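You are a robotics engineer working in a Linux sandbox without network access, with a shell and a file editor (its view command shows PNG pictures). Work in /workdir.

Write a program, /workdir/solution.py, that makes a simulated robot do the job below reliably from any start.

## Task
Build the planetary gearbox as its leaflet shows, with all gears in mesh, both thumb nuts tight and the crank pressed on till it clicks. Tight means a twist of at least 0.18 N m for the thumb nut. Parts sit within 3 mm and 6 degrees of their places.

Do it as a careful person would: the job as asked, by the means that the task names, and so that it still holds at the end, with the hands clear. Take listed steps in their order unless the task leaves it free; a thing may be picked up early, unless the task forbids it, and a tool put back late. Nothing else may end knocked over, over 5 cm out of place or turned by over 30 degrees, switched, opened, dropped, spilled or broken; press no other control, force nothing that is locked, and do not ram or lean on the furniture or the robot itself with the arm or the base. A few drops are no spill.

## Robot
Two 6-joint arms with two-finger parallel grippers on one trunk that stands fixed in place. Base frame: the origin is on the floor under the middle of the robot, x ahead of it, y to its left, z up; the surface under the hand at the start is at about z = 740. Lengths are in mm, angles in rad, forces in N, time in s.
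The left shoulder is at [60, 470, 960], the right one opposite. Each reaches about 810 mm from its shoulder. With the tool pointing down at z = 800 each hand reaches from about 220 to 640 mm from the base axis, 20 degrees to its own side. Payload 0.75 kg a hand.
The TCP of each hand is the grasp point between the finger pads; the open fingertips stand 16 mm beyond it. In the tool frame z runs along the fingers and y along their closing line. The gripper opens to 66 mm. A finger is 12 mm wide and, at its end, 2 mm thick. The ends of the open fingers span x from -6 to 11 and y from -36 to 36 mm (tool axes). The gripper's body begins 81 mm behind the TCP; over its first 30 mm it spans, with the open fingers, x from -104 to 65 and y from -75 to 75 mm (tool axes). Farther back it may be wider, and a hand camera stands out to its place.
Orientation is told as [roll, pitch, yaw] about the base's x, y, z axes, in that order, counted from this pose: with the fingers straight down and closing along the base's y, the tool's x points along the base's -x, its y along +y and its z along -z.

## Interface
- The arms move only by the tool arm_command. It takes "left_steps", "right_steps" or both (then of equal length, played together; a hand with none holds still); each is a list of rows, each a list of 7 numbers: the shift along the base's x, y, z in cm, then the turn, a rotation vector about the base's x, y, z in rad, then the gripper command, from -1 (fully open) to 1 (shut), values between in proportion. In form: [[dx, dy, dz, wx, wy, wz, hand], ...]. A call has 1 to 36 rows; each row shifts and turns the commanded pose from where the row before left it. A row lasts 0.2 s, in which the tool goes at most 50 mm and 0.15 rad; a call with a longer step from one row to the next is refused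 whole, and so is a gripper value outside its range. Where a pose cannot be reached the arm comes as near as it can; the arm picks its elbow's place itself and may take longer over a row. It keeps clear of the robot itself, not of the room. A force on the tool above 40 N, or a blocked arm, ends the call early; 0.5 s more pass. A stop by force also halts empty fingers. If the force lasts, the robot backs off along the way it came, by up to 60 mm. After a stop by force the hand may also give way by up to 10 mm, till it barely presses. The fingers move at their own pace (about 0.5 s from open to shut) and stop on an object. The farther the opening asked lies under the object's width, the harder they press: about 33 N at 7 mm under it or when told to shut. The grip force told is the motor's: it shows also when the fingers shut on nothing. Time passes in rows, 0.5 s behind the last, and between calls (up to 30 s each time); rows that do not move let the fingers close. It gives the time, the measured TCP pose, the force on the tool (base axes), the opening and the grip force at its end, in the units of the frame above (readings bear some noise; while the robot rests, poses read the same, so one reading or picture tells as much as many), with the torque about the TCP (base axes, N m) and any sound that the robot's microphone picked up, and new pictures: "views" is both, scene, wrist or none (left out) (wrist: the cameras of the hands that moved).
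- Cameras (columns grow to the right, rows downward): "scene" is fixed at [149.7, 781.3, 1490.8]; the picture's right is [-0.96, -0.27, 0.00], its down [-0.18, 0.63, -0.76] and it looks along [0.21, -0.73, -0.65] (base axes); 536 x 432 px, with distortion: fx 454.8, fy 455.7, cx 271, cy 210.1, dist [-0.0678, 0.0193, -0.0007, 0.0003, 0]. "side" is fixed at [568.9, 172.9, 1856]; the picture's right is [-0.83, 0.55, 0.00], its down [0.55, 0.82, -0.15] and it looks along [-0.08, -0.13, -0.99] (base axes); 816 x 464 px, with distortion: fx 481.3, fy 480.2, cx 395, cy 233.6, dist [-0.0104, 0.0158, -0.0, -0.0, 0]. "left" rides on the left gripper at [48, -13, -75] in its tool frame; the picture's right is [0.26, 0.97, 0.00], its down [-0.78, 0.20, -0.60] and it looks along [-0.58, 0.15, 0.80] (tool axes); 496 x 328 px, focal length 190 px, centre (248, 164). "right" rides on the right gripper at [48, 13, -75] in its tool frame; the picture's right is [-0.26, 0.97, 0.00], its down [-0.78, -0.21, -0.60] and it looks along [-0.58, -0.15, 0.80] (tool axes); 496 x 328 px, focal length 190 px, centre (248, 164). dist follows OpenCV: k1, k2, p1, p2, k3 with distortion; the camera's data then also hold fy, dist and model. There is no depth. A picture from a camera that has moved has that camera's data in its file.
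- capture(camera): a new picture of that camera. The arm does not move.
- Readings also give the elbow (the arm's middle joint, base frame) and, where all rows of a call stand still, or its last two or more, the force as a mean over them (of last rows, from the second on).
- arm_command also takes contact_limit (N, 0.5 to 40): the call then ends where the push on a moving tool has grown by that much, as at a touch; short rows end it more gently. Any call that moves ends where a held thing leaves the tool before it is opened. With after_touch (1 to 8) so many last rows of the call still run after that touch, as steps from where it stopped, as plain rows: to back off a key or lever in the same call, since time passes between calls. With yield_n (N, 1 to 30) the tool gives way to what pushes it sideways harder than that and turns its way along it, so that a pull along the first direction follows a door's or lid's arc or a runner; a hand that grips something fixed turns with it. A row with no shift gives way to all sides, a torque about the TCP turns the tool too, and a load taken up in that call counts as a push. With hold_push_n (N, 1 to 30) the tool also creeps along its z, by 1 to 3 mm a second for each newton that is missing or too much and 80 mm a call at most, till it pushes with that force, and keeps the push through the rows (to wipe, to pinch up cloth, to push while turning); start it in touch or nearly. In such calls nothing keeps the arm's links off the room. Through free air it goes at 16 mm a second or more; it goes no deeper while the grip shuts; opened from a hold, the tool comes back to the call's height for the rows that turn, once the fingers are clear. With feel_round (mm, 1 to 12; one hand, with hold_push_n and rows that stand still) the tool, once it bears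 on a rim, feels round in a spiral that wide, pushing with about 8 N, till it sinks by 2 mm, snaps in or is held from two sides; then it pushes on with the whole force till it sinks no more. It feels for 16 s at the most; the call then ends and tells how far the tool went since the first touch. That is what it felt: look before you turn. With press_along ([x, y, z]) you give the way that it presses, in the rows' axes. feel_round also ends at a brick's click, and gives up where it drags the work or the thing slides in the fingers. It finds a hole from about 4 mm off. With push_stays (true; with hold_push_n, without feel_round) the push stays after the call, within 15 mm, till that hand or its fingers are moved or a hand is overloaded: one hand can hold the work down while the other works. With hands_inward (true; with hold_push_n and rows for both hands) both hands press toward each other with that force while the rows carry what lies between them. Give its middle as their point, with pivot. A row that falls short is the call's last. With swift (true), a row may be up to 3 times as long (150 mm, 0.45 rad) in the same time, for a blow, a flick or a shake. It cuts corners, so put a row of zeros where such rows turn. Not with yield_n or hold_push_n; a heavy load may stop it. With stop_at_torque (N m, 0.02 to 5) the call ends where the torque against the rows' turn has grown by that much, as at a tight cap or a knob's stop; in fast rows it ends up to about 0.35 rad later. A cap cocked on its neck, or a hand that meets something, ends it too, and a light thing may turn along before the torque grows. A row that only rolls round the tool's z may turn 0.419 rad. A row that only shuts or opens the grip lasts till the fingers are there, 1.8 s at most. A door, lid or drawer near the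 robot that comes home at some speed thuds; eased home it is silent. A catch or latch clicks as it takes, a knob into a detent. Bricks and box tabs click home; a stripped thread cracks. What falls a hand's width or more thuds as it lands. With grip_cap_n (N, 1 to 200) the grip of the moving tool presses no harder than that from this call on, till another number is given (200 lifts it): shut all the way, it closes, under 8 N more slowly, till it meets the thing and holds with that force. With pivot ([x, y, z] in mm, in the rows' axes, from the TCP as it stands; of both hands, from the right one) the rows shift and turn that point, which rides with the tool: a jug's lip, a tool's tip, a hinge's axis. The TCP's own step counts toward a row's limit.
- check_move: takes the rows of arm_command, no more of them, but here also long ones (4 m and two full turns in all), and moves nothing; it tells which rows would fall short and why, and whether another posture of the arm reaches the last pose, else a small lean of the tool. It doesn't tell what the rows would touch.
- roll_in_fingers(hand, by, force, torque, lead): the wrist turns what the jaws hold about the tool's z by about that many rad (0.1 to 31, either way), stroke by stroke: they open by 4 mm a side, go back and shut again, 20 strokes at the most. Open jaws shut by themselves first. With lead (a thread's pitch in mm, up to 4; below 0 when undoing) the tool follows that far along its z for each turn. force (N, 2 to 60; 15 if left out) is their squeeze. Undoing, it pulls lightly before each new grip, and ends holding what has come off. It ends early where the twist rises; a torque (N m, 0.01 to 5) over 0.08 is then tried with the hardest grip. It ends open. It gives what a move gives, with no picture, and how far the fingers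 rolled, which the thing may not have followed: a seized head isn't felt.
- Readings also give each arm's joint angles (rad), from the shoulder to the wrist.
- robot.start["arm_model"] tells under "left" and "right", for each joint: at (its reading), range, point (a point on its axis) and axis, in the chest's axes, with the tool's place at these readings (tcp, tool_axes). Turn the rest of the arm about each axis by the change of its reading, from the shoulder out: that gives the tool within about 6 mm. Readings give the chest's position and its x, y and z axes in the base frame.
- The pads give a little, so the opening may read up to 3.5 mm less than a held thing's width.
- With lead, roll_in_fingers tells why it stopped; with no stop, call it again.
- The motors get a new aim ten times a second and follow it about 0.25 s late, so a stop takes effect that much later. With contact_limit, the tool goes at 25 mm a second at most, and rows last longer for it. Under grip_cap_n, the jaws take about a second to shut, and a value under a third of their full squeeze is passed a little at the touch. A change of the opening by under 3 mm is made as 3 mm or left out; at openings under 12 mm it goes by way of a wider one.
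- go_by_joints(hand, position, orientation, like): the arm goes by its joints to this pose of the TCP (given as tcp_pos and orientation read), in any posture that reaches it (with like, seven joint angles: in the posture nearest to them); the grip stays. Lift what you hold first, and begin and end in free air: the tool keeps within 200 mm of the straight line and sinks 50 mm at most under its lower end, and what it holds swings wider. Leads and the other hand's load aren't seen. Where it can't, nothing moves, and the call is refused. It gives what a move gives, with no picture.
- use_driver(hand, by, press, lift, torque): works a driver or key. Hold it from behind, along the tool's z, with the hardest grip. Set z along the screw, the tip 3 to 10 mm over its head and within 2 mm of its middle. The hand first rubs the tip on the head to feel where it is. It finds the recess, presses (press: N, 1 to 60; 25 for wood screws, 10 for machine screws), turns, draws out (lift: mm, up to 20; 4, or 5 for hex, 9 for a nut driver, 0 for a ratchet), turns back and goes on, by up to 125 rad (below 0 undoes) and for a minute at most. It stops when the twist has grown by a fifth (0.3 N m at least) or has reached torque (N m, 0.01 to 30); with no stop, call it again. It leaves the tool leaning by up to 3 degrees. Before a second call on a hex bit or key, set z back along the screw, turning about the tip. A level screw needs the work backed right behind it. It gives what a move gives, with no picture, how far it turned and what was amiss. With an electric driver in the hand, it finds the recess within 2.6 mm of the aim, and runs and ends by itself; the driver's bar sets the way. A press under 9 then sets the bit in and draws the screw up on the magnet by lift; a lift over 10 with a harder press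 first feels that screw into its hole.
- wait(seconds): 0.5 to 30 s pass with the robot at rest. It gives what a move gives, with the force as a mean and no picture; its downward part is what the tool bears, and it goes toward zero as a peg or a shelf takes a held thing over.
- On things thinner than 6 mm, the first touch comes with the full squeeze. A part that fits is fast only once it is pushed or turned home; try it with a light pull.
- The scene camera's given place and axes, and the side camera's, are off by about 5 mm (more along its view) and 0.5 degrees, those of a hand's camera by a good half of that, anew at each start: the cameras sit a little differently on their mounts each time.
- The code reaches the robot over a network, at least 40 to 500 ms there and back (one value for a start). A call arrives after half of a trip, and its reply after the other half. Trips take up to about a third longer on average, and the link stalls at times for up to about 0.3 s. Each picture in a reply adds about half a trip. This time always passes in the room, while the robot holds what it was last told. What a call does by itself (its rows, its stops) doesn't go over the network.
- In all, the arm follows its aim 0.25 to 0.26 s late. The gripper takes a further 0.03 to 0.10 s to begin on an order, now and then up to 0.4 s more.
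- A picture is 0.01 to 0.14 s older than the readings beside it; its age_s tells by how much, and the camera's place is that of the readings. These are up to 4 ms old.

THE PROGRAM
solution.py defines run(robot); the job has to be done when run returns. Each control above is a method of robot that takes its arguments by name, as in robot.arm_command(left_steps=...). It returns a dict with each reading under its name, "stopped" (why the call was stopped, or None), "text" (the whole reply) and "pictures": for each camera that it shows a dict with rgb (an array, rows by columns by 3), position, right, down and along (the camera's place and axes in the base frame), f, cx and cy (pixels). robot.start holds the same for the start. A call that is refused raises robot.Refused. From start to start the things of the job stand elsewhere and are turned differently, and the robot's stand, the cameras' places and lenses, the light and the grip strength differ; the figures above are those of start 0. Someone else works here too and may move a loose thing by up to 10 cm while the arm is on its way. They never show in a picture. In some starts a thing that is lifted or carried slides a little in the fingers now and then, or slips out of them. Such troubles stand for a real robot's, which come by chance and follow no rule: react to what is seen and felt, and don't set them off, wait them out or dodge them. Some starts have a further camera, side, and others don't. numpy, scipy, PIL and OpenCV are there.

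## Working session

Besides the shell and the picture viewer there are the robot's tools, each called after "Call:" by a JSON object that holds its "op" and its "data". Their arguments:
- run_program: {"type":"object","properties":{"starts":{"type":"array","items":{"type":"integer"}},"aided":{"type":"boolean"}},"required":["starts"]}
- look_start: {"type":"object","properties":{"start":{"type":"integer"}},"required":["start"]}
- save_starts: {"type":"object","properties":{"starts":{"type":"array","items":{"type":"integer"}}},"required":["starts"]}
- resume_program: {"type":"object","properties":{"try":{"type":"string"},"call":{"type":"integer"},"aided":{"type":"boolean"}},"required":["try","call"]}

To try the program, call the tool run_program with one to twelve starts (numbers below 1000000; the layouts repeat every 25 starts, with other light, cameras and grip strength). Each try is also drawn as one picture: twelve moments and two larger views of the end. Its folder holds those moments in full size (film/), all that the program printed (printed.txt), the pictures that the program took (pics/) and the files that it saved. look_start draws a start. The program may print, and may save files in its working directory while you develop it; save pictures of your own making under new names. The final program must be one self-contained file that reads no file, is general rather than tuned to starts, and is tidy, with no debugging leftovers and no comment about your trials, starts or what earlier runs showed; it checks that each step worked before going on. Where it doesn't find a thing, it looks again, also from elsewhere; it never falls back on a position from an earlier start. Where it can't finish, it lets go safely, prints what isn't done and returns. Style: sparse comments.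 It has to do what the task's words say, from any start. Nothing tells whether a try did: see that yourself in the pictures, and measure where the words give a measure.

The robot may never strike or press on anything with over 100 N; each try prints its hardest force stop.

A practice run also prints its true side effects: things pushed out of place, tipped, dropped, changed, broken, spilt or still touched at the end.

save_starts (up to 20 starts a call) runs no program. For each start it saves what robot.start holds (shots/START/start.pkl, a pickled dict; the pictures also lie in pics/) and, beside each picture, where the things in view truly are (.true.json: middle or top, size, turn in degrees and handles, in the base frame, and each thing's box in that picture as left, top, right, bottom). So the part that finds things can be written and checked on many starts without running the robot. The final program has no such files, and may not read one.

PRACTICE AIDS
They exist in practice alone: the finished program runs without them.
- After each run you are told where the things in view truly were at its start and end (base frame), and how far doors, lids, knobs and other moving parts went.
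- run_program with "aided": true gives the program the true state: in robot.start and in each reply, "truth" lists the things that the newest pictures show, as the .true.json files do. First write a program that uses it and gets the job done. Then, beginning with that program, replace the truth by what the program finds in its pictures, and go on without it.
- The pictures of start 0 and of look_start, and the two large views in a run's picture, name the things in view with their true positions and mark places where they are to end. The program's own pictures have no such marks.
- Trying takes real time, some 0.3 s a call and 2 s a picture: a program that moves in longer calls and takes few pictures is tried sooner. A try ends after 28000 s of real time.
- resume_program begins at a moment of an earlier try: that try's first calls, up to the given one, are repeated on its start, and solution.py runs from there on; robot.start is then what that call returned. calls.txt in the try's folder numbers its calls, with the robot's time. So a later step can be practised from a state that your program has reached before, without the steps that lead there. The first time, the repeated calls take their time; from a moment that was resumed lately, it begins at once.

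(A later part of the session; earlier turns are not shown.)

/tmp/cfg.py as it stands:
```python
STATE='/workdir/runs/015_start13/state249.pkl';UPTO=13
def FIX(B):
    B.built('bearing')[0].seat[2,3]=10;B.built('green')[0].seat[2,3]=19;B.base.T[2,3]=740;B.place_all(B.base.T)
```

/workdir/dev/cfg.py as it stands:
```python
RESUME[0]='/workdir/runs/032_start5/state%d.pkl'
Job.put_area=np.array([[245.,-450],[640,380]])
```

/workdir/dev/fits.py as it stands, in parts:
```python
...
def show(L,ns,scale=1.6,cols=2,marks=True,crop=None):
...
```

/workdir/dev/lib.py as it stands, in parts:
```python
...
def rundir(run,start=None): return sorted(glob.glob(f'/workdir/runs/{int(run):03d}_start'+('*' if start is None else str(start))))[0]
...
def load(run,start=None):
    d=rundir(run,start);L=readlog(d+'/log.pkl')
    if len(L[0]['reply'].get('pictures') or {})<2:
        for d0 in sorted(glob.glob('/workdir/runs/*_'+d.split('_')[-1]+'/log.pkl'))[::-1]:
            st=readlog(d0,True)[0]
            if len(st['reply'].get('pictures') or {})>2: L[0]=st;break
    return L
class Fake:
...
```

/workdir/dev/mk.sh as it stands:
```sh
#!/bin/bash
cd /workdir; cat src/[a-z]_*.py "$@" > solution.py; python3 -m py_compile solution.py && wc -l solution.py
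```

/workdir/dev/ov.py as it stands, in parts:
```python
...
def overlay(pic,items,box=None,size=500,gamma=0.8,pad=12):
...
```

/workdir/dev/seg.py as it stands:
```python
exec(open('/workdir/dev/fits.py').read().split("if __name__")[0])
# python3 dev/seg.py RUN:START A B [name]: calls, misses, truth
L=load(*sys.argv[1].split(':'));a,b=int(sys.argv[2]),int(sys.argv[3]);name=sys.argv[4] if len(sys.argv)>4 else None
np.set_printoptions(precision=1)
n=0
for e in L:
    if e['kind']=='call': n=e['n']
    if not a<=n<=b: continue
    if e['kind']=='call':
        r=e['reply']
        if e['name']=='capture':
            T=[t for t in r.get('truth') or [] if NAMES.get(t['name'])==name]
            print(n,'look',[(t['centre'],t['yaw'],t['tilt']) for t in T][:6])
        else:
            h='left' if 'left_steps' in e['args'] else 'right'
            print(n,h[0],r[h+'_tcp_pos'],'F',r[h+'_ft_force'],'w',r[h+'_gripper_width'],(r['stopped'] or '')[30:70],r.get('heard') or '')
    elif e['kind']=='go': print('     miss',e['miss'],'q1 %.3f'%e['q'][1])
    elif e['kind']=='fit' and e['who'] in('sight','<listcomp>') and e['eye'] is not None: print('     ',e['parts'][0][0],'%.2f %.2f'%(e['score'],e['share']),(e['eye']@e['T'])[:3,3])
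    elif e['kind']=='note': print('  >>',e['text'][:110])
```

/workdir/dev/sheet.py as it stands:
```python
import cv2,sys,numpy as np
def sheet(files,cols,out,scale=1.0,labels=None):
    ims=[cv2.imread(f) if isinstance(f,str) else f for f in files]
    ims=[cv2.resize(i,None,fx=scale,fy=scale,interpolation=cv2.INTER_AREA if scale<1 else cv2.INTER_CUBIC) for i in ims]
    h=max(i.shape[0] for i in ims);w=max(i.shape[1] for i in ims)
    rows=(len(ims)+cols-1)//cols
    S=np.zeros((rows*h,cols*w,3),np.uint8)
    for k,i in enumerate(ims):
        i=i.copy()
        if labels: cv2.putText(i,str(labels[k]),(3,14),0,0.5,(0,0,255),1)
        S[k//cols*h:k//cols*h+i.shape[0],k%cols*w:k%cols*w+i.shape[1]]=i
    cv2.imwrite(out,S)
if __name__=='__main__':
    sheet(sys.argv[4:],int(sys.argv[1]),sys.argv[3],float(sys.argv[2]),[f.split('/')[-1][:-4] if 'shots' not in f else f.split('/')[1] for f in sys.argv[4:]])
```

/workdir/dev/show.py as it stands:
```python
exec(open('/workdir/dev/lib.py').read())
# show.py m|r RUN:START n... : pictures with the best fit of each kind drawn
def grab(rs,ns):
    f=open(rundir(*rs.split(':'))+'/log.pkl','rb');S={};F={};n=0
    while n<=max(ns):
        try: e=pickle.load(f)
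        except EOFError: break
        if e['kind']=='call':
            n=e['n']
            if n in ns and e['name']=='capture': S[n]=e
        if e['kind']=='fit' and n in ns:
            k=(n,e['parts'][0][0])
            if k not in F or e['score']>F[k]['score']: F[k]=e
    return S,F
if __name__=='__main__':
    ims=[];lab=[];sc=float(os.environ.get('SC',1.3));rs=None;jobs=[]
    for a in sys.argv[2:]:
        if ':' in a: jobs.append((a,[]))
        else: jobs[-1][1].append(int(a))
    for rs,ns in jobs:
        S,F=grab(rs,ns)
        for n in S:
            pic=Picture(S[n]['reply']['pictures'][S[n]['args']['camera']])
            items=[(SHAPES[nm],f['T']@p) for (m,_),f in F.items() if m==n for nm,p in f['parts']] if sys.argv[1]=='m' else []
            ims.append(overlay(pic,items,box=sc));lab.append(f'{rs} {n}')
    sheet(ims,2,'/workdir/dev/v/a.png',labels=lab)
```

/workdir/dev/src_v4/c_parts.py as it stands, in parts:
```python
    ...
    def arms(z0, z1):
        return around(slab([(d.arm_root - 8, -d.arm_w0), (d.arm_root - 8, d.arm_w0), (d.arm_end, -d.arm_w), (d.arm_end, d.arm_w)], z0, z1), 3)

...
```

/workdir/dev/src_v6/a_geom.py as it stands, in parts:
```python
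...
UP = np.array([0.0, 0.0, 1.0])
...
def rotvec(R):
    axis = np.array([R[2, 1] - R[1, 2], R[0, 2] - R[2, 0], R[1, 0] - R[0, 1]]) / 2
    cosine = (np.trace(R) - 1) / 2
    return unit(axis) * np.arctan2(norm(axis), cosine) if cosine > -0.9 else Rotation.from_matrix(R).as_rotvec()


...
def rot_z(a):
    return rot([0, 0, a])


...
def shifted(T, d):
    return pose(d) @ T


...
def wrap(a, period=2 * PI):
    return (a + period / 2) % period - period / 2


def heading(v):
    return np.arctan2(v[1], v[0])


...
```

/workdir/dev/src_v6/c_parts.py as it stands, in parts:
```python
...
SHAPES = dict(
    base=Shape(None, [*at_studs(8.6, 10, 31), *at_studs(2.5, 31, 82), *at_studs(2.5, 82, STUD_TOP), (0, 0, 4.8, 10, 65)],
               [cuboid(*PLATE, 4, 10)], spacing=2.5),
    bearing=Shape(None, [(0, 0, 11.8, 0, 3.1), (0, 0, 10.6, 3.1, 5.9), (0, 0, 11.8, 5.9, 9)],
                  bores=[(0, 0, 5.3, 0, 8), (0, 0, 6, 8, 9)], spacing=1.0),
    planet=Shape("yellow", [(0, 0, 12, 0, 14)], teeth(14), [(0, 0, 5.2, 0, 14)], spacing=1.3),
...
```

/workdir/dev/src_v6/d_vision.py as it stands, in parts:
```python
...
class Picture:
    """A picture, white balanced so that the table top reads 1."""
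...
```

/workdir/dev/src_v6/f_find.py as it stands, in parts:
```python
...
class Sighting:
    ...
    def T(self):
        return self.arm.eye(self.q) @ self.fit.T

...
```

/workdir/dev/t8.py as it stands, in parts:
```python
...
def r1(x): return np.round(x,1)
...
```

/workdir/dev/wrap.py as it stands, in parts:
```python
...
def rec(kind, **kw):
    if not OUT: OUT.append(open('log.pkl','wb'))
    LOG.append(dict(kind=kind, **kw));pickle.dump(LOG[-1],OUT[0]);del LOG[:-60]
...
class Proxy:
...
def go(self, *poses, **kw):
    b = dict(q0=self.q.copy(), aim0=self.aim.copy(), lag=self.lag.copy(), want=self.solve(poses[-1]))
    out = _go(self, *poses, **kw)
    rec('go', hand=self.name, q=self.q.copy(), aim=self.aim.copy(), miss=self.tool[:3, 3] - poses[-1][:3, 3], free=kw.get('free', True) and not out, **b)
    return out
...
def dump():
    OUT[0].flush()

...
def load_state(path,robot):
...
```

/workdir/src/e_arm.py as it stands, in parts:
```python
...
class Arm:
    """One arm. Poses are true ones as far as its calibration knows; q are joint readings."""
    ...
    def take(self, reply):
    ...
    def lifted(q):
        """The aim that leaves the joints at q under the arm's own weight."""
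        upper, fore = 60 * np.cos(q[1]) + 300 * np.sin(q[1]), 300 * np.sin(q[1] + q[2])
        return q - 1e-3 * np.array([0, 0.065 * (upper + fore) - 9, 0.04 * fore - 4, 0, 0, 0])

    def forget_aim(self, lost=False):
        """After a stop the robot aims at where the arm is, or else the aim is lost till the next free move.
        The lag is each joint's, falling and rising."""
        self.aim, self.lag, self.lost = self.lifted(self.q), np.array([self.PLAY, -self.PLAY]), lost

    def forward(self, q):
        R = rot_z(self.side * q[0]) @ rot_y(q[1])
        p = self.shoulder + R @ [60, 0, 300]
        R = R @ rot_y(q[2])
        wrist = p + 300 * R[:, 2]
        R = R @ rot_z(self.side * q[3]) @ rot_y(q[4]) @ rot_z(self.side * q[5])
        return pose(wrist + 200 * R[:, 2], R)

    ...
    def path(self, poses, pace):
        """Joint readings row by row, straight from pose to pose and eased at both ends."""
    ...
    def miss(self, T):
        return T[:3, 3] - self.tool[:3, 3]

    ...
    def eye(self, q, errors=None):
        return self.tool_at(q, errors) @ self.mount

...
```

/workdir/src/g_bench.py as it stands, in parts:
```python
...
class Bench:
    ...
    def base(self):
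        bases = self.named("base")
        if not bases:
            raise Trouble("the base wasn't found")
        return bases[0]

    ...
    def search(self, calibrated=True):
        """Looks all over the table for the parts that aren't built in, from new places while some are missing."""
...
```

View /workdir/dev/v/a.png

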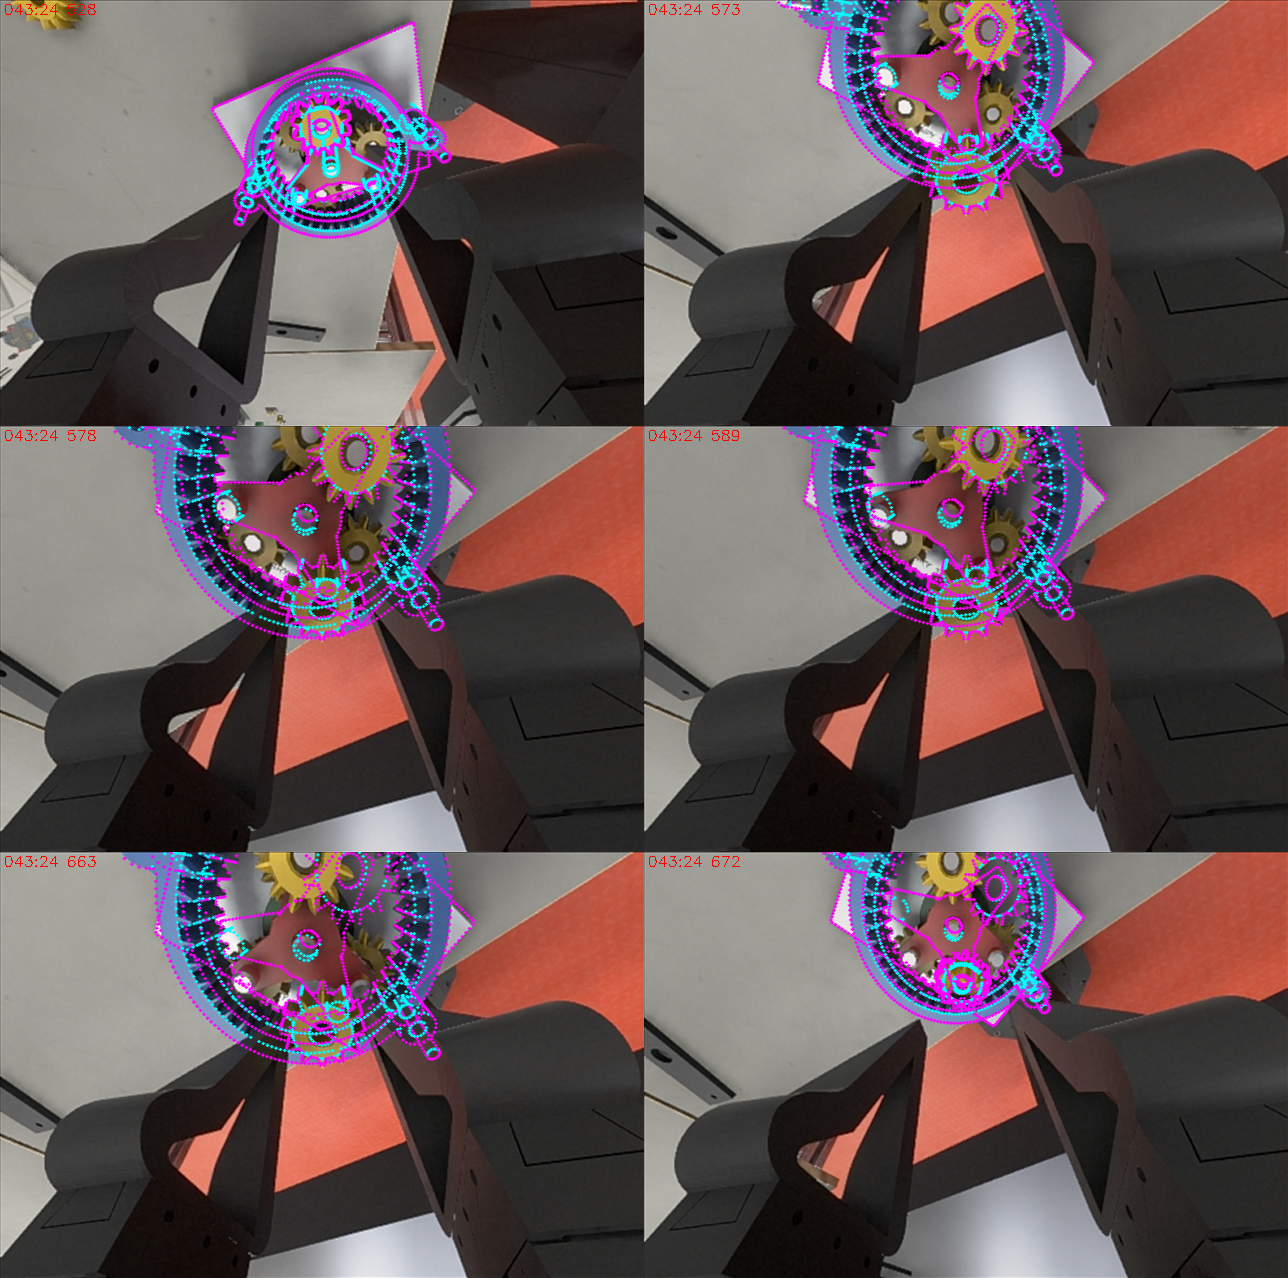

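```bash
cd /workdir; cat > dev/zoom.py <<'E'
exec(open('/workdir/dev/show.py').read().split("if __name__")[0])
# zoom.py x0 y0 x1 y1 RUN:START n... : raw and model side by side
box=list(map(int,sys.argv[1:5]));jobs=[];ims=[];lab=[]
for a in sys.argv[5:]:
    if ':' in a: jobs.append((a,[]))
    else: jobs[-1][1].append(int(a))
sc=640/(box[2]-box[0])
for rs,ns in jobs:
    S,F=grab(rs,ns)
    for n in S:
        pic=Picture(S[n]['reply']['pictures'][S[n]['args']['camera']])
        items=[(SHAPES[nm],f['T']@p) for (m,_),f in F.items() if m==n for nm,p in f['parts']]
        print(n,[(k,round(f['score'],2)) for (m,k),f in F.items() if m==n])
        for it in ([],items):
            im=np.array(overlay(pic,it,box=sc));ims.append(im[int(box[1]*sc):int(box[3]*sc),int(box[0]*sc):int(box[2]*sc)]);lab.append(f'{rs} {n}')
sheet(ims,2,'/workdir/dev/v/a.png',labels=lab)
E
grep -n "def overlay" -A22 dev/lib.py; grep -n "def sheet" -A12 dev/lib.py; python3 dev/zoom.py 170 70 330 180 043:24 573 578
```

```text
573 [('planet', 0.62), ('base', 0.41), ('red', 0.45)]
578 [('planet', 0.58), ('base', 0.4), ('red', 0.41)]
```

View /workdir/dev/v/a.png

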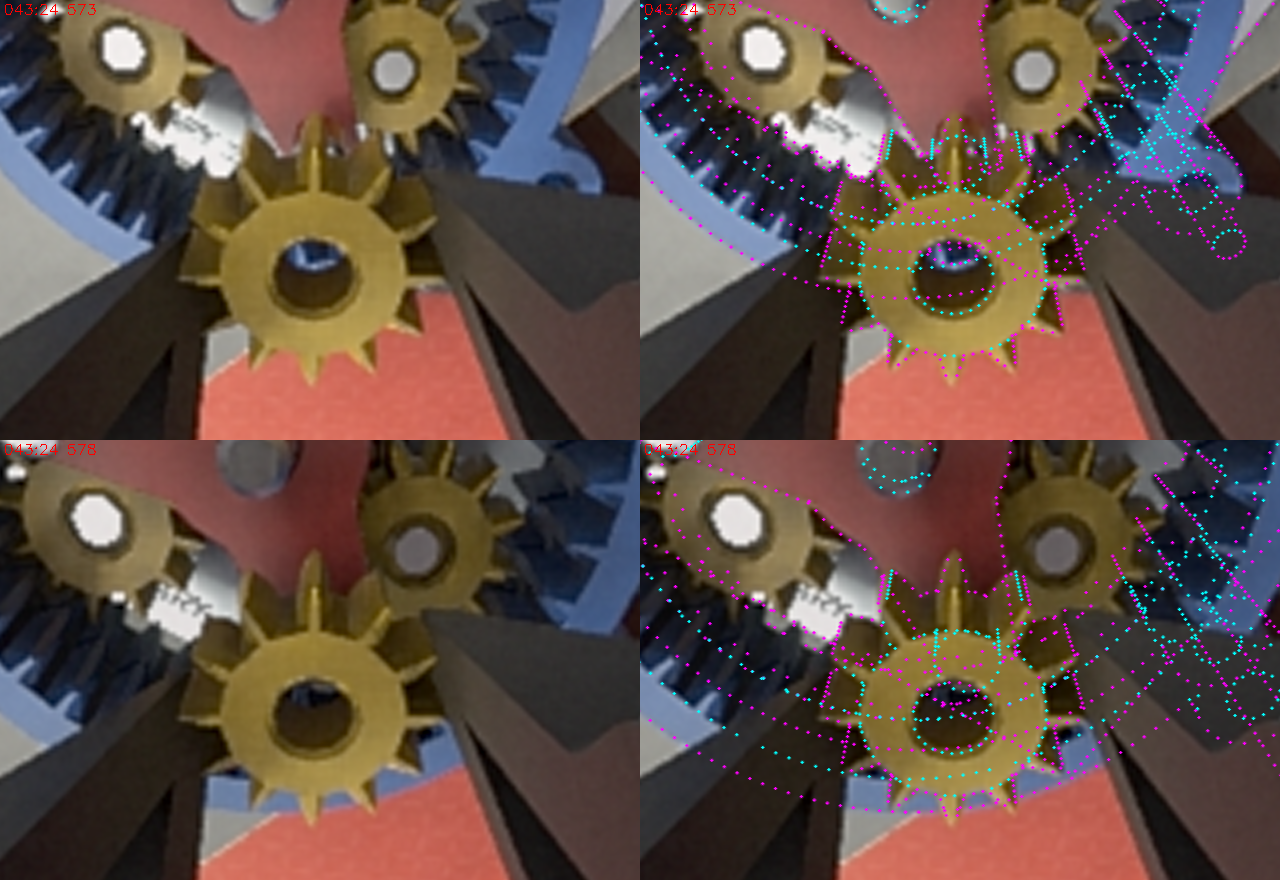

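```bash
cd /workdir; python3 dev/seg.py 043:24 576 613 | cut -c1-130 | grep -v "^      planet" | grep -v "^      base"; cat dev/holes.py | head -40
```

```text
576 look []
577 r [345.3, 10.9, 835.4] F [-0.9, 0.7, 1.7] w 32.2  
     miss [-0.   0.4 -0.2] q1 0.856
578 look []
579 r [346.6, 11.2, 836.1] F [0.7, 0.8, 1.6] w 32.2  
     miss [0.8 0.1 0. ] q1 0.862
580 r [345.8, 11.2, 836.0] F [1.4, 1.5, 2.8] w 32.2  
     miss [ 0.   0.1 -0.1] q1 0.866
581 r [344.6, 11.1, 827.4] F [0.2, -0.3, 3.1] w 32.2  
     miss [-1.2  0.1 -0.6] q1 0.875
582 r [345.3, 13.0, 827.0] F [-0.8, 1.3, 9.9] w 32.2  
     miss [-0.5  2.   7.6] q1 0.874
  >> [582] lower planet short 6.4 miss [ 0.5 -2. ] F [-0.8  1.3  9.9]
583 r [342.4, 3.1, 826.9] F [-1.9, 0.8, 6.0] w 32.2  
  >> [583] feel ['the right tool went since the first touch: [-2.8, -9.9, 0.1]'] True
584 r [342.9, -6.9, 842.2] F [0.3, -0.2, -3.1] w 32.2  
     miss [  0.5 -10.  -14.7] q1 0.806
585 r [345.6, -0.0, 849.4] F [-5.6, -8.4, 0.1] w 32.2  
  >> [585] reaim [ -0.1 -11.  -14.9]
     miss [ -0.2 -11.1 -14.6] q1 0.847
586 look []
587 r [348.1, 13.9, 849.3] F [-0.7, 0.6, 2.1] w 32.2  
  >> [587] reaim [4.4 3.5 3.8]
     miss [4.4 3.5 3.6] q1 0.843
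588 r [342.9, 9.7, 845.7] F [0.6, 1.1, 2.3] w 32.2  
  >> [588] reaim [-1.2 -0.5  0. ]
     miss [-0.8 -0.7  0.1] q1 0.840
589 look []
590 r [345.7, 9.5, 836.3] F [0.2, 1.3, 2.7] w 32.2  
     miss [ 1.7 -0.9  0. ] q1 0.848
591 r [343.8, 11.0, 837.3] F [0.3, 1.3, 1.4] w 32.2  
     miss [-0.2  0.5  1. ] q1 0.850
592 look []
593 r [346.1, 9.2, 834.8] F [-1.2, -2.8, 0.3] w 32.2  
     miss [ 2.  -1.2 -1.6] q1 0.860
594 r [341.8, 10.9, 835.8] F [2.1, 1.3, 2.2] w 32.2  
     miss [-2.3  0.5 -0.6] q1 0.852
595 r [344.2, 8.1, 833.4] F [-2.4, -3.8, 0.3] w 32.2  
     miss [ 0.1 -2.3 -3. ] q1 0.855
596 r [344.9, 10.4, 838.0] F [1.3, -0.2, 1.2] w 32.2  
     miss [ 0.8 -0.   1.6] q1 0.852
597 r [344.4, 10.4, 835.9] F [-0.7, -1.7, 1.0] w 32.2  
     miss [ 0.3 -0.  -0.5] q1 0.858
598 r [344.2, 10.4, 830.0] F [0.6, -0.2, 1.7] w 32.2  
     miss [0.1 0.  2.1] q1 0.862
599 r [344.5, 12.0, 827.3] F [1.1, 2.7, 8.3] w 32.2  
     miss [0.4 1.6 5.3] q1 0.866
  >> [599] lower planet short 6.4 miss [-0.4 -1.6] F [1.1 2.7 8.3]
600 r [344.6, 7.3, 827.1] F [-3.7, -6.6, 7.7] w 32.2  
  >> [600] feel ['the right tool went since the first touch: [0.2, -4.6, -0.1]'] True
601 r [343.6, 4.4, 841.4] F [2.7, 5.5, -2.5] w 32.2  
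     miss [ -1.   -2.9 -15.7] q1 0.847
602 r [345.5, 6.3, 849.3] F [-2.1, -1.2, 0.9] w 32.2  
  >> [602] reaim [  1.5  -4.  -14.8]
     miss [  1.3  -4.2 -14.7] q1 0.844
603 look []
604 r [342.7, 12.6, 848.1] F [0.6, 1.1, 1.7] w 32.2  
     miss [-0.3  2.6  2.5] q1 0.837
605 r [343.3, 9.4, 846.6] F [-0.9, -0.2, 2.2] w 32.2  
     miss [ 0.3 -0.6  1. ] q1 0.827
606 look []
607 r [342.7, 9.5, 835.2] F [0.2, 0.5, 1.7] w 32.2  
     miss [-0.  -0.5 -1.2] q1 0.847
608 look []
609 r [343.3, 10.5, 836.2] F [1.4, 2.4, 1.4] w 32.2  
     miss [ 0.3  0.4 -0.3] q1 0.851
610 r [341.4, 10.1, 827.5] F [-2.8, -6.4, 1.8] w 32.2  
     miss [-1.7  0.  -0.7] q1 0.857
611 r [342.2, 11.8, 827.5] F [-0.8, -1.4, 9.9] w 32.2  
     miss [-0.8  1.7  8. ] q1 0.857
  >> [611] lower planet short 6.5 miss [ 0.8 -1.7] F [-0.8 -1.4  9.9]
612 r [341.1, 5.9, 827.2] F [4.5, 8.8, 6.3] w 32.2  
  >> [612] feel ['the right tool went since the first touch: [-1.1, -6.0, -0.1]'] True
613 r [339.7, -4.0, 844.8] F [-0.8, -0.8, -4.0] w 32.2  
     miss [ -1.4  -9.9 -12.3] q1 0.800
exec(open('/workdir/dev/lib.py').read())
np.set_printoptions(precision=1)
# lateral miss of the two holes by the arm alone, over the last descend and the first steps of lowering
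for rs in sys.argv[1:]:
    f=open(rundir(*rs.split(':'))+'/log.pkl','rb');cur=None;arms=None
    while True:
        try: e=pickle.load(f)
        except EOFError: break
        if e['kind']=='start':
            arms={h:Arm(Fake(e['reply']),h) for h in('left','right')}
        if e['kind']=='call' and e['name']=='capture': cur=dict(n=e['n'],hold=[],gos=[],base=[])
        elif e['kind']=='go' and cur: cur['gos'].append(e)
        elif e['kind']=='fit' and cur and e['parts'][0][0] in('ring','bridge') and e['who'] in('check_hold','<genexpr>') and e['spread'][0]>=1: cur['hold'].append(e)
        elif e['kind']=='fit' and cur and e['parts'][0][0]=='base': cur['base'].append(e)
        elif e['kind']=='note' and ('lower ring' in e['text'] or 'lower bridge' in e['text']) and cur['hold'] and cur['base']:
            h=cur['hold'][0];s=max(cur['hold'][1:],key=lambda e:e['score']);u=s if s['score']>max(h['score']+.1,.4) else h
            C=u['mount']@u['T']@u['parts'][0][1];P=apply(C,[[-62,0,0],[62,0,0]]);P=P[np.argsort(norm(P,axis=1))]
            k=next(i for i,g in enumerate(cur['gos']) if not g['free']);out=[]
            for g in cur['gos'][max(k-1,0):k+1]:
                a=arms[g['hand']];A,B=a.forward(g['q']),a.forward(g['want']);d=apply(A,P)-apply(B,P)
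                out.append('%s yaw %4.1f'%(norm(d[:,:2],axis=1),offset(B,A)[5]/DEG))
            print(rs,cur['n'],e['text'].split()[2],'far %3.0f'%norm(P[1,:2]),' | '.join(out),'short',e['text'].split()[4])
```

```bash
cd /workdir; cat > dev/catch.py <<'E'
import glob,re,sys,collections
st=collections.defaultdict(lambda:collections.Counter())
for d in sorted(glob.glob('/workdir/runs/%s_start*'%sys.argv[1])):
    try: L=open(d+'/notes.txt').read().split('\n')
    except: continue
    cur=[];step=None
    for l in L:
        if 'STEP' in l: cur=[];step=l.split(' ',2)[2]
        m=re.search(r'lower (\w+) short (\S+)',l)
        if m: cur.append(m.group(2))
        if '] put ' in l: cur=[]
        m=re.search(r"feel \[.*touch: (\[.*?\]).*(True|False)",l)
        if m: cur.append(('F-' if m.group(2)=='True' else 'F+')+m.group(1).replace(' ',''))
        m=re.search(r'inserted (\w+)',l)
        if m:
            n=m.group(1);st[n]['n']+=1;st[n]['first']+=len(cur)==1;st[n]['F+']+=sum(c.startswith('F+') for c in cur);st[n]['F-']+=sum(c.startswith('F-') for c in cur)
            if len(cur)>1 and n in sys.argv[2:]: print(d[-11:],l.split()[0],step,' '.join(cur))
            cur=[]
for n in st: print(n,dict(st[n]))
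E
python3 dev/catch.py '0[34][0-9]' planet bearing green red | tail -75 | cut -c1-220
```

```text
/030_start1 [225] 3 the green 43.8 F+[-1.5,-2.7,-43.7]
/030_start1 [305] 5 the planet 8.3 F+[-1.1,-0.2,-12.4]
/031_start1 [345] 6 the planet 5.1 F+[-3.4,-4.5,-12.9]
/031_start2 [379] 8 the red 13.2 F+[-5.5,-7.4,-13.0]
/031_start3 [412] 7 the planet 6.7 F+[-1.5,0.0,-11.4]
/031_start3 [677] 12 the planet 7.0 F-[-0.2,-0.8,-0.3] 0.1
/032_start4 [550] 11 the planet 6.8 F+[0.8,-1.8,-11.2]
/032_start5 [291] 6 the planet 7.9 F+[-0.9,4.5,-12.2]
/032_start5 [347] 7 the planet 7.8 F+[-0.5,-0.8,-12.4]
/032_start5 [590] 12 the planet 3.9 F+[-0.9,4.0,-9.0]
/032_start7 [266] 6 the planet 6.4 F+[0.5,-1.9,-10.6]
/032_start7 [538] 12 the planet 6.5 F+[0.0,-1.5,-11.5]
/032_start8 [206] 2 the bearing 53.9 F+[-1.3,-0.7,-53.5]
/032_start8 [410] 7 the planet 8.0 F+[-1.4,0.1,-12.4]
/032_start8 [650] 12 the planet 8.5 F+[-2.3,-4.0,-13.4]
035_start10 [225] 2 the bearing 53.2 F+[-0.2,-0.1,-53.4]
035_start10 [254] 3 the green 44.2 F+[-1.0,-1.1,-43.9]
035_start10 [491] 8 the red 26.6 F+[-0.5,-0.4,-9.4] 0.5
035_start11 [197] 3 the green 43.9 F+[0.3,-0.5,-44.3]
035_start11 [322] 6 the planet 4.1 F+[-0.1,-0.7,-8.5]
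035_start12 [455] 6 the planet 5.8 F+[-3.4,-1.1,-12.5]
035_start12 [863] 12 the planet 4.5 F+[-0.6,-1.2,-11.1]
035_start14 [140] 2 the bearing 53.0 F+[0.8,1.1,-53.3]
035_start14 [172] 3 the green 46.6 F+[-0.9,-1.8,-46.9]
035_start14 [535] 11 the planet 3.5 F+[0.9,-2.3,-13.2]
035_start22 [278] 3 the green 43.5 F+[-0.9,-1.1,-44.4]
035_start22 [352] 5 the planet 5.9 F+[0.9,-0.4,-11.0]
035_start22 [427] 7 the planet 9.0 F+[-1.8,-4.2,-13.5]
035_start22 [610] 11 the planet 6.9 F+[-1.6,-4.9,-12.5]
035_start24 [284] 3 the green 18.2 F-[-3.5,0.2,0.0] -0.3
035_start24 [394] 5 the planet 5.9 F-[0.9,-5.1,0.2] -2.2
035_start24 [1005] 6 the planet 2.7 F-[0.3,-0.3,-0.5] 5.7 F-[-1.5,1.8,-0.2] 2.4
035_start24 [1086] 7 the planet 4.7 F-[6.3,-0.5,-0.1] 4.4 F-[5.3,-1.0,0.0] 3.9
/035_start6 [599] 12 the planet 8.9 F+[-0.2,4.1,-13.1]
040_start13 [251] 6 the planet 5.7 F+[1.7,-1.7,-8.3]
040_start24 [745] 10 the planet 4.2 F-[-0.6,-5.7,-0.1] -1.9
/040_start6 [522] 11 the planet 8.9 F+[-2.9,1.9,-14.3]
/041_start0 [581] 7 the planet 2.8 F+[0.7,-1.3,-1.5]
/041_start0 [711] 10 the planet 5.2 F-[1.3,-1.7,-1.4] 9.7 F-[-2.5,-1.1,-1.6] 0.5
041_start15 [337] 6 the planet 7.9 F+[-1.9,-5.9,-11.9]
041_start15 [360] 7 the planet 5.7 F+[-0.5,-2.3,-9.9]
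041_start15 [560] 10 the planet 9.7 F-[3.1,-1.7,-3.4] -0.9
041_start17 [310] 6 the planet 4.8 F+[0.2,0.5,-9.3]
041_start17 [428] 8 the red 30.1 F+[-0.5,-2.5,-16.5] 8.8 F+[-0.1,-0.1,-6.4]
041_start17 [542] 11 the planet 5.3 F+[-0.7,-0.9,-11.9]
041_start17 [588] 12 the planet 5.7 F+[-0.2,-0.1,-10.9]
041_start18 [283] 6 the planet 9.4 F-[1.0,-5.2,-0.1] -3.8
041_start18 [309] 7 the planet 5.2 F+[-1.7,1.9,-8.9]
041_start18 [398] 10 the planet 7.6 F-[0.7,-1.7,0.0] 5.3 F+[0.4,-2.2,-9.3]
041_start18 [437] 11 the planet 2.3 F+[-0.2,-0.3,-8.2]
041_start20 [134] 2 the bearing 53.4 F+[-0.3,0.7,-53.3]
041_start21 [318] 5 the planet 6.5 F-[0.6,-0.7,0.2] 0.6 F+[0.8,-0.8,-9.4]
041_start21 [397] 7 the planet 5.8 F-[-4.2,-10.0,-2.8] 4.7 F+[-2.3,-0.9,-13.2]
/043_start1 [159] 2 the bearing 53.2 F-[-1.4,-0.8,-0.7] -0.7
/043_start1 [286] 6 the planet 4.0 F+[-0.2,-0.3,-10.5]
/043_start1 [312] 7 the planet 0.7 F+[-0.9,-0.4,-10.2]
043_start19 [213] 2 the bearing 53.7 F-[-3.3,-6.3,-0.2] -0.0
/043_start2 [286] 6 the planet 5.3 F+[-1.3,1.1,-9.3]
/043_start2 [351] 8 the red 13.2 F-[-4.4,-4.4,-0.1] -0.7
043_start20 [330] 7 the planet 5.5 F+[1.9,-0.7,-13.2]
043_start20 [551] 12 the planet 1.3 F-[-1.0,-2.7,-2.2] 0.9 F-[-2.4,-5.4,-0.2] -0.8
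043_start24 [366] 5 the planet 4.7 F+[-0.5,-1.1,-6.2]
043_start24 [524] 10 the planet 7.5 F+[-0.5,1.3,-12.0]
043_start24 [668] 11 the planet 6.4 F-[-2.8,-9.9,0.1] 6.4 F-[0.2,-4.6,-0.1] 6.5 F-[-1.1,-6.0,-0.1] 6.6 F-[0.6,-1.6,-0.2] 6.8 F-[-2.6,-8.7,0.6] 3.1
/043_start3 [485] 11 the planet 8.5 F+[-3.2,-3.1,-13.8]
/043_start3 [532] 12 the planet 6.5 F+[-1.7,-0.7,-10.7]
bearing {'n': 37, 'first': 31, 'F+': 4, 'F-': 2}
green {'n': 34, 'first': 28, 'F+': 5, 'F-': 1}
ring {'n': 61, 'first': 49, 'F+': 10, 'F-': 1}
planet {'n': 175, 'first': 125, 'F+': 40, 'F-': 21}
red {'n': 28, 'first': 24, 'F+': 4, 'F-': 1}
sun {'n': 26, 'first': 12, 'F+': 16, 'F-': 6}
bridge {'n': 26, 'first': 16, 'F+': 14, 'F-': 0}
nut {'n': 52, 'first': 48, 'F+': 2, 'F-': 2}
crank {'n': 23, 'first': 23, 'F+': 0, 'F-': 0}
```

```bash
cd /workdir; cat dev/lib.py | head -30; cat > dev/radial.py <<'E'
exec(open('/workdir/dev/lib.py').read())
import re
exec(open('/workdir/dev/wrap.py').read().split("DEBUG=[False];PROXY=[None]")[1].split('def hook')[0])
np.set_printoptions(precision=1,suppress=True)
rows=[]
for d in sorted(glob.glob('/workdir/runs/%s_start*'%sys.argv[1])):
    if not os.path.exists(d+'/notes.txt'): continue
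    L=open(d+'/notes.txt').read().split('\n');S=sorted(int(f.split('state')[-1][:-4]) for f in glob.glob(d+'/state*.pkl'))
    cur=[]
    for l in L:
        if 'STEP' in l or '] put ' in l: cur=[]
        m=re.search(r'lower planet short (\S+)',l)
        if m: cur.append(m.group(1))
        m=re.search(r"feel \[.*touch: (\[.*?\]).*(True|False)",l)
        if m: cur.append(np.array(eval(m.group(1))))
        m=re.match(r'\[(\d+)\] inserted planet \[(.*)\]',l)
        if m:
            n=int(m.group(1));off=np.array(m.group(2).split(),float);s=[x for x in S if n<=x<n+8]
            if not s: continue
            try: B=load_state(f'{d}/state{s[0]}.pkl',None)
            except Exception as e: continue
            if not getattr(B,'latest',None): continue
            part,g,seat,left=B.latest;h=heading(part.seat[:3,3]);R=rot_z(h)
            o=R.T@off;tx=R.T@left[:3,0];Rw=B.base.T[:3,:3]@R
            ot=left[:3,:3].T@off
            rows.append((o[0],o[1],tx[0],ot[0],ot[1],len(cur)>1))
            if len(cur)>1 or len(sys.argv)>2: print(d[-11:],n,g.arm.name[0],'off r,t',o[:2],'tool x along r %.1f'%tx[0],'tool',ot[:2],[c if isinstance(c,str) else Rw.T@c for c in cur])
rows=np.array(rows,float)
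for nm,k in(('all',rows[:,0]<99),('cam out',rows[:,2]>0.5),('cam in',rows[:,2]<-0.5),('side',abs(rows[:,2])<=0.5)):
    print(nm,k.sum(),'mean',rows[k].mean(0).round(2).tolist(),'sd',rows[k].std(0).round(2).tolist())
E
python3 dev/radial.py '04[0-9]' | cut -c1-230
```

```text
import sys,glob,pickle,os,time,json
sys.path.insert(0,'/workdir/dev')
exec(''.join(open(f).read() for f in sorted(glob.glob('/workdir/src/[a-z]_*.py'))))
from sheet import sheet
np.set_printoptions(precision=2,suppress=True,linewidth=200)
_s=open('/workdir/dev/ov.py').read()
exec(_s[_s.index('NAMES='):_s.index('def dark_free')])
def rundir(run,start=None): return sorted(glob.glob(f'/workdir/runs/{int(run):03d}_start'+('*' if start is None else str(start))))[0]
def readlog(path,first=False):
    L=[];f=open(path,'rb')
    while True:
        try: e=pickle.load(f)
        except (EOFError,pickle.UnpicklingError): return L
        if isinstance(e,list): return e
        L.append(e)
        if first: return L
def load(run,start=None):
    d=rundir(run,start);L=readlog(d+'/log.pkl')
    if len(L[0]['reply'].get('pictures') or {})<2:
        for d0 in sorted(glob.glob('/workdir/runs/*_'+d.split('_')[-1]+'/log.pkl'))[::-1]:
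            st=readlog(d0,True)[0]
            if len(st['reply'].get('pictures') or {})>2: L[0]=st;break
    return L
class Fake:
    def __init__(s,start): s.start=start
def replay(L):
    """arms and the pictures they took"""
    st=L[0]['reply'];arms={h:Arm(Fake(st),h) for h in('left','right')}
    for h,a in arms.items(): a.find_mount([st['pictures'][h]])
    pics=[]
/041_start0 581 r off r,t [0.5 2.1] tool x along r 1.0 tool [ 0.9 -2. ] ['2.8', array([ 1. ,  1.1, -1.5])]
/041_start0 711 r off r,t [ 1.  -2.7] tool x along r -1.0 tool [-0.9 -2.7] ['5.2', array([-1.8, -1.2, -1.4]), '9.7', array([-1. ,  2.6, -1.6]), '0.5']
041_start15 337 r off r,t [ 4.4 -2.4] tool x along r -1.0 tool [-4.3 -2.5] ['7.9', array([  5.6,  -3. , -11.8])]
041_start15 360 r off r,t [ 2.6 -0.6] tool x along r -1.0 tool [-2.5 -0.7] ['5.7', array([-0.3,  2.4, -9.9])]
041_start15 560 r off r,t [ 0.  -0.4] tool x along r 0.4 tool [-0.3  0.2] ['9.7', array([-3.4, -0.9, -3.4]), '-0.9']
041_start17 310 r off r,t [0.6 1.8] tool x along r 1.0 tool [ 0.6 -1.8] ['4.8', array([-0.4,  0.4, -9.3])]
041_start17 542 r off r,t [-0.5 -0.4] tool x along r -1.0 tool [ 0.5 -0.5] ['5.3', array([ -1.2,   0. , -11.9])]
041_start17 588 r off r,t [0.  0.6] tool x along r 1.0 tool [ 0.  -0.6] ['5.7', array([ -0. ,  -0.1, -10.9])]
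041_start18 283 r off r,t [-0.9 -2.3] tool x along r -1.0 tool [ 0.7 -2.5] ['9.4', array([ 3.5, -4. , -0.1]), '-3.8']
041_start18 309 r off r,t [2.8 1.8] tool x along r -1.0 tool [-2.6  1.9] ['5.2', array([ 1.9,  1.7, -8.9])]
041_start18 398 r off r,t [2.1 0.6] tool x along r -1.0 tool [-2.1  0.8] ['7.6', array([-1.4,  1.2, -0. ]), '5.3', array([-1.3,  1.8, -9.3])]
041_start18 437 r off r,t [ 1.2 -0.5] tool x along r -1.0 tool [-1.2 -0.5] ['2.3', array([-0.3, -0.2, -8.2])]
041_start21 318 r off r,t [1.5 1.2] tool x along r -1.0 tool [-1.1  1.6] ['6.5', array([-0.9,  0.2,  0.2]), '0.6', array([-1.1,  0.2, -9.4])]
041_start21 397 r off r,t [-3.8 -0.2] tool x along r 1.0 tool [-3.7  0.3] ['5.8', array([-5.9, -9.1, -2.7]), '4.7', array([ -2.4,  -0.6, -13.2])]
/043_start1 286 r off r,t [ 0.5 -0.8] tool x along r 1.0 tool [0.5 0.8] ['4.0', array([  0.3,   0.2, -10.5])]
/043_start1 312 r off r,t [ 1.5 -0.6] tool x along r -1.0 tool [-1.4 -0.7] ['0.7', array([ -0.4,  -1. , -10.2])]
/043_start2 286 r off r,t [-1.7  1.1] tool x along r 1.0 tool [-1.7 -1. ] ['5.3', array([-0.8, -1.4, -9.3])]
043_start20 330 r off r,t [-1.9 -0.8] tool x along r -1.0 tool [ 1.9 -0.8] ['5.5', array([ -2. ,  -0.5, -13.2])]
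043_start20 551 r off r,t [1.2 2.3] tool x along r 1.0 tool [ 1.6 -2.1] ['1.3', array([ 1.4, -2.5, -2.2]), '0.9', array([ 2.5, -5.4, -0.2]), '-0.8']
043_start24 366 r off r,t [ 1.6 -0.8] tool x along r -1.0 tool [-1.6 -0.7] ['4.7', array([ 0.4, -1.2, -6.2])]
043_start24 524 r off r,t [-2.6 -0.8] tool x along r 1.0 tool [-2.6  0.7] ['7.5', array([ -1.3,  -0.3, -12. ])]
/043_start3 485 r off r,t [ 0.  -2.5] tool x along r 1.0 tool [0.1 2.6] ['8.5', array([  0.9,  -4.4, -13.8])]
/043_start3 532 r off r,t [1.3 1.1] tool x along r -1.0 tool [-1.3  1.1] ['6.5', array([  1.7,   0.7, -10.7])]
all 64 mean [0.1, -0.12, -0.25, -0.46, -0.12, 0.36] sd [1.27, 1.11, 0.94, 1.19, 1.12, 0.48]
cam out 22 mean [-0.54, 0.04, 1.0, -0.51, -0.03, 0.41] sd [1.2, 1.12, 0.0, 1.24, 1.09, 0.49]
cam in 39 mean [0.49, -0.2, -0.99, -0.43, -0.2, 0.33] sd [1.21, 1.12, 0.01, 1.2, 1.17, 0.47]
side 3 mean [-0.22, -0.27, 0.26, -0.53, 0.15, 0.33] sd [0.19, 0.48, 0.1, 0.18, 0.19, 0.47]
```

```bash
cd /workdir; SC=1.3 python3 dev/show.py m 043:19 180 193 198 201 217
```

```text
(no output)
```

View /workdir/dev/v/a.png

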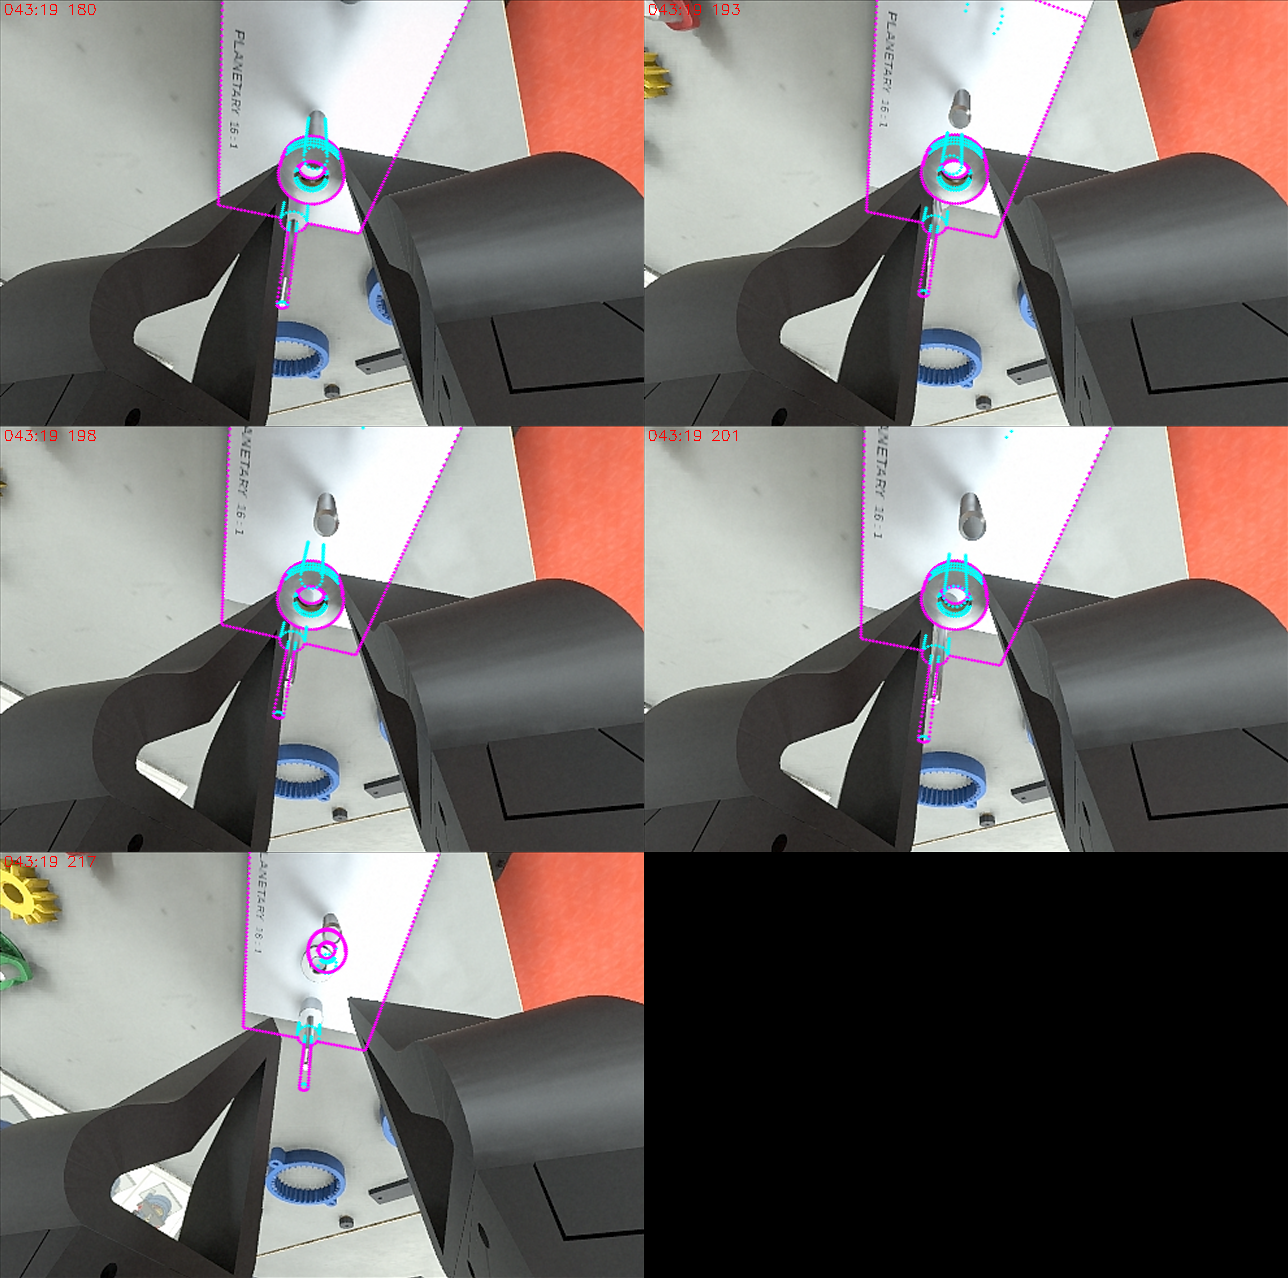

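```bash
cd /workdir; cat > dev/resync.py <<'E'
exec(open('/workdir/dev/lib.py').read())
np.set_printoptions(precision=2,suppress=True)
def torques(a,q,F,M):
    T=a.forward(q);out=[]
    for s in 1e-4*np.eye(6):
        U=a.forward(q+s);out.append((F@(U-T)[:3,3]/1000+M@rotvec(U[:3,:3]@T[:3,:3].T))/1e-4)
    return np.array(out)
for rs in sys.argv[1:]:
    f=open(rundir(*rs.split(':'))+'/log.pkl','rb');X={'left':[],'right':[]};last=None
    while True:
        try: e=pickle.load(f)
        except EOFError: break
        if e['kind']=='start': arms={h:Arm(Fake(e['reply']),h) for h in('left','right')}
        if e['kind']=='call': last=e
        if e['kind']=='go' and not last['reply']['stopped']:
            h=e['hand'];a=arms[h];r=last['reply']
            X[h].append((last['n'],e['q'],Arm.lifted(e['q'])-e['aim'],torques(a,e['q'],np.array(r[h+'_ft_force']),np.array(r[h+'_ft_torque']))))
    for h in X:
        D=np.array([x[2] for x in X[h]]);Tq=np.array([x[3] for x in X[h]]);a=arms[h]
        K=[np.polyfit(Tq[:,j],D[:,j],1) for j in range(6)]
        print(rs,h,len(D),'K',[round(1/k[0]) for k in K],'off',[round(k[1]*1e3,1) for k in K],'res mrad',[round(1.48e3*np.median(abs(np.polyval(K[j],Tq[:,j])-D[:,j])),1) for j in range(6)])
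        E=np.array([(a.forward(x[1]-x[2]+x[3]/Arm.STIFFNESS)-a.forward(x[1]))[:3,3] for x in X[h]])
        print('   tool err median',np.median(E,0),'mad',1.48*np.median(abs(E-np.median(E,0)),0))
E
python3 dev/resync.py 043:1 043:2 043:24
```

```text
043:1 left 222 K [168, 155, 4346, 333, 433, 16] off [np.float64(1.9), np.float64(-10.8), np.float64(14.0), np.float64(-2.0), np.float64(-10.9), np.float64(6.5)] res mrad [np.float64(5.1), np.float64(11.8), np.float64(17.6), np.float64(7.1), np.float64(11.8), np.float64(8.2)]
   tool err median [ 0.66  0.71 -3.08] mad [2.51 3.49 3.91]
043:1 right 354 K [233, 125, 482, -945, 647, 22] off [np.float64(3.0), np.float64(-13.2), np.float64(14.0), np.float64(-1.7), np.float64(-5.7), np.float64(1.3)] res mrad [np.float64(4.9), np.float64(11.2), np.float64(15.8), np.float64(3.6), np.float64(11.0), np.float64(4.5)]
   tool err median [ 1.6  -0.21 -5.19] mad [3.35 2.1  4.13]
043:2 left 368 K [237, 107, 25097, 433, 387, 14] off [np.float64(0.1), np.float64(-18.8), np.float64(24.6), np.float64(-2.3), np.float64(-11.1), np.float64(1.0)] res mrad [np.float64(4.8), np.float64(18.4), np.float64(29.3), np.float64(4.3), np.float64(14.1), np.float64(6.9)]
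   tool err median [ 1.08 -1.72 -5.4 ] mad [3.51 2.8  4.47]
043:2 right 212 K [148, 237, 375, 341, 596, 16] off [np.float64(0.3), np.float64(-10.4), np.float64(3.3), np.float64(0.6), np.float64(-1.6), np.float64(-0.6)] res mrad [np.float64(5.3), np.float64(9.0), np.float64(8.1), np.float64(3.7), np.float64(6.2), np.float64(3.7)]
   tool err median [-0.81 -1.14 -6.  ] mad [3.1  2.48 3.95]
043:24 left 350 K [112, 242, 274, -175, 3464, 11] off [np.float64(2.7), np.float64(2.5), np.float64(-8.2), np.float64(-3.0), np.float64(10.5), np.float64(5.5)] res mrad [np.float64(6.3), np.float64(19.0), np.float64(11.1), np.float64(5.5), np.float64(11.0), np.float64(6.0)]
   tool err median [-0.03  0.88 -2.73] mad [2.76 2.91 7.72]
043:24 right 537 K [177, 494, 211, -192, 1646, 13] off [np.float64(-0.5), np.float64(-14.3), np.float64(12.2), np.float64(-0.2), np.float64(-3.3), np.float64(1.3)] res mrad [np.float64(5.6), np.float64(11.0), np.float64(15.4), np.float64(6.5), np.float64(8.9), np.float64(7.1)]
   tool err median [ 0.67  0.28 -4.89] mad [3.19 2.94 5.78]
```

```bash
cd /workdir; ls runs/043_start24/state* runs/043_start19/state* | tr '\n' ' '; cat > dev/x1.py <<'E'

def run(robot):
    robot=PROXY[0]=Proxy(robot);rec('start',reply=robot.start)
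    job=load_state(STATE,robot);arm=job.arms[1];arm.take(robot.start);arm.grip=1.0
    print('at',r1(arm.reading[:3,3]),arm.force)
    r=robot.arm_command(right_steps=[[0,0,-0.1,0,0,0,1.0]]*12,contact_limit=0.5);arm.take(r)
    print(r['stopped'],r1(arm.reading[:3,3]),arm.force)
    arm.forget_aim()
    T=arm.tool
    for z in (5,15,30):
        arm.go(shifted(T,z*UP),pace=8,free=False);print(z,r1(arm.miss(shifted(T,z*UP))),arm.force)
    dump()
E
echo "STATE='/workdir/runs/043_start24/state528.pkl'" > dev/cfg.py; dev/mk.sh dev/wrap.py dev/t8.py dev/x1.py dev/cfg.py
```

```text
runs/043_start19/state159.pkl runs/043_start19/state91.pkl runs/043_start24/state158.pkl runs/043_start24/state205.pkl runs/043_start24/state252.pkl runs/043_start24/state338.pkl runs/043_start24/state370.pkl runs/043_start24/state403.pkl runs/043_start24/state431.pkl runs/043_start24/state462.pkl runs/043_start24/state49.pkl runs/043_start24/state501.pkl runs/043_start24/state528.pkl 1957 solution.py
```

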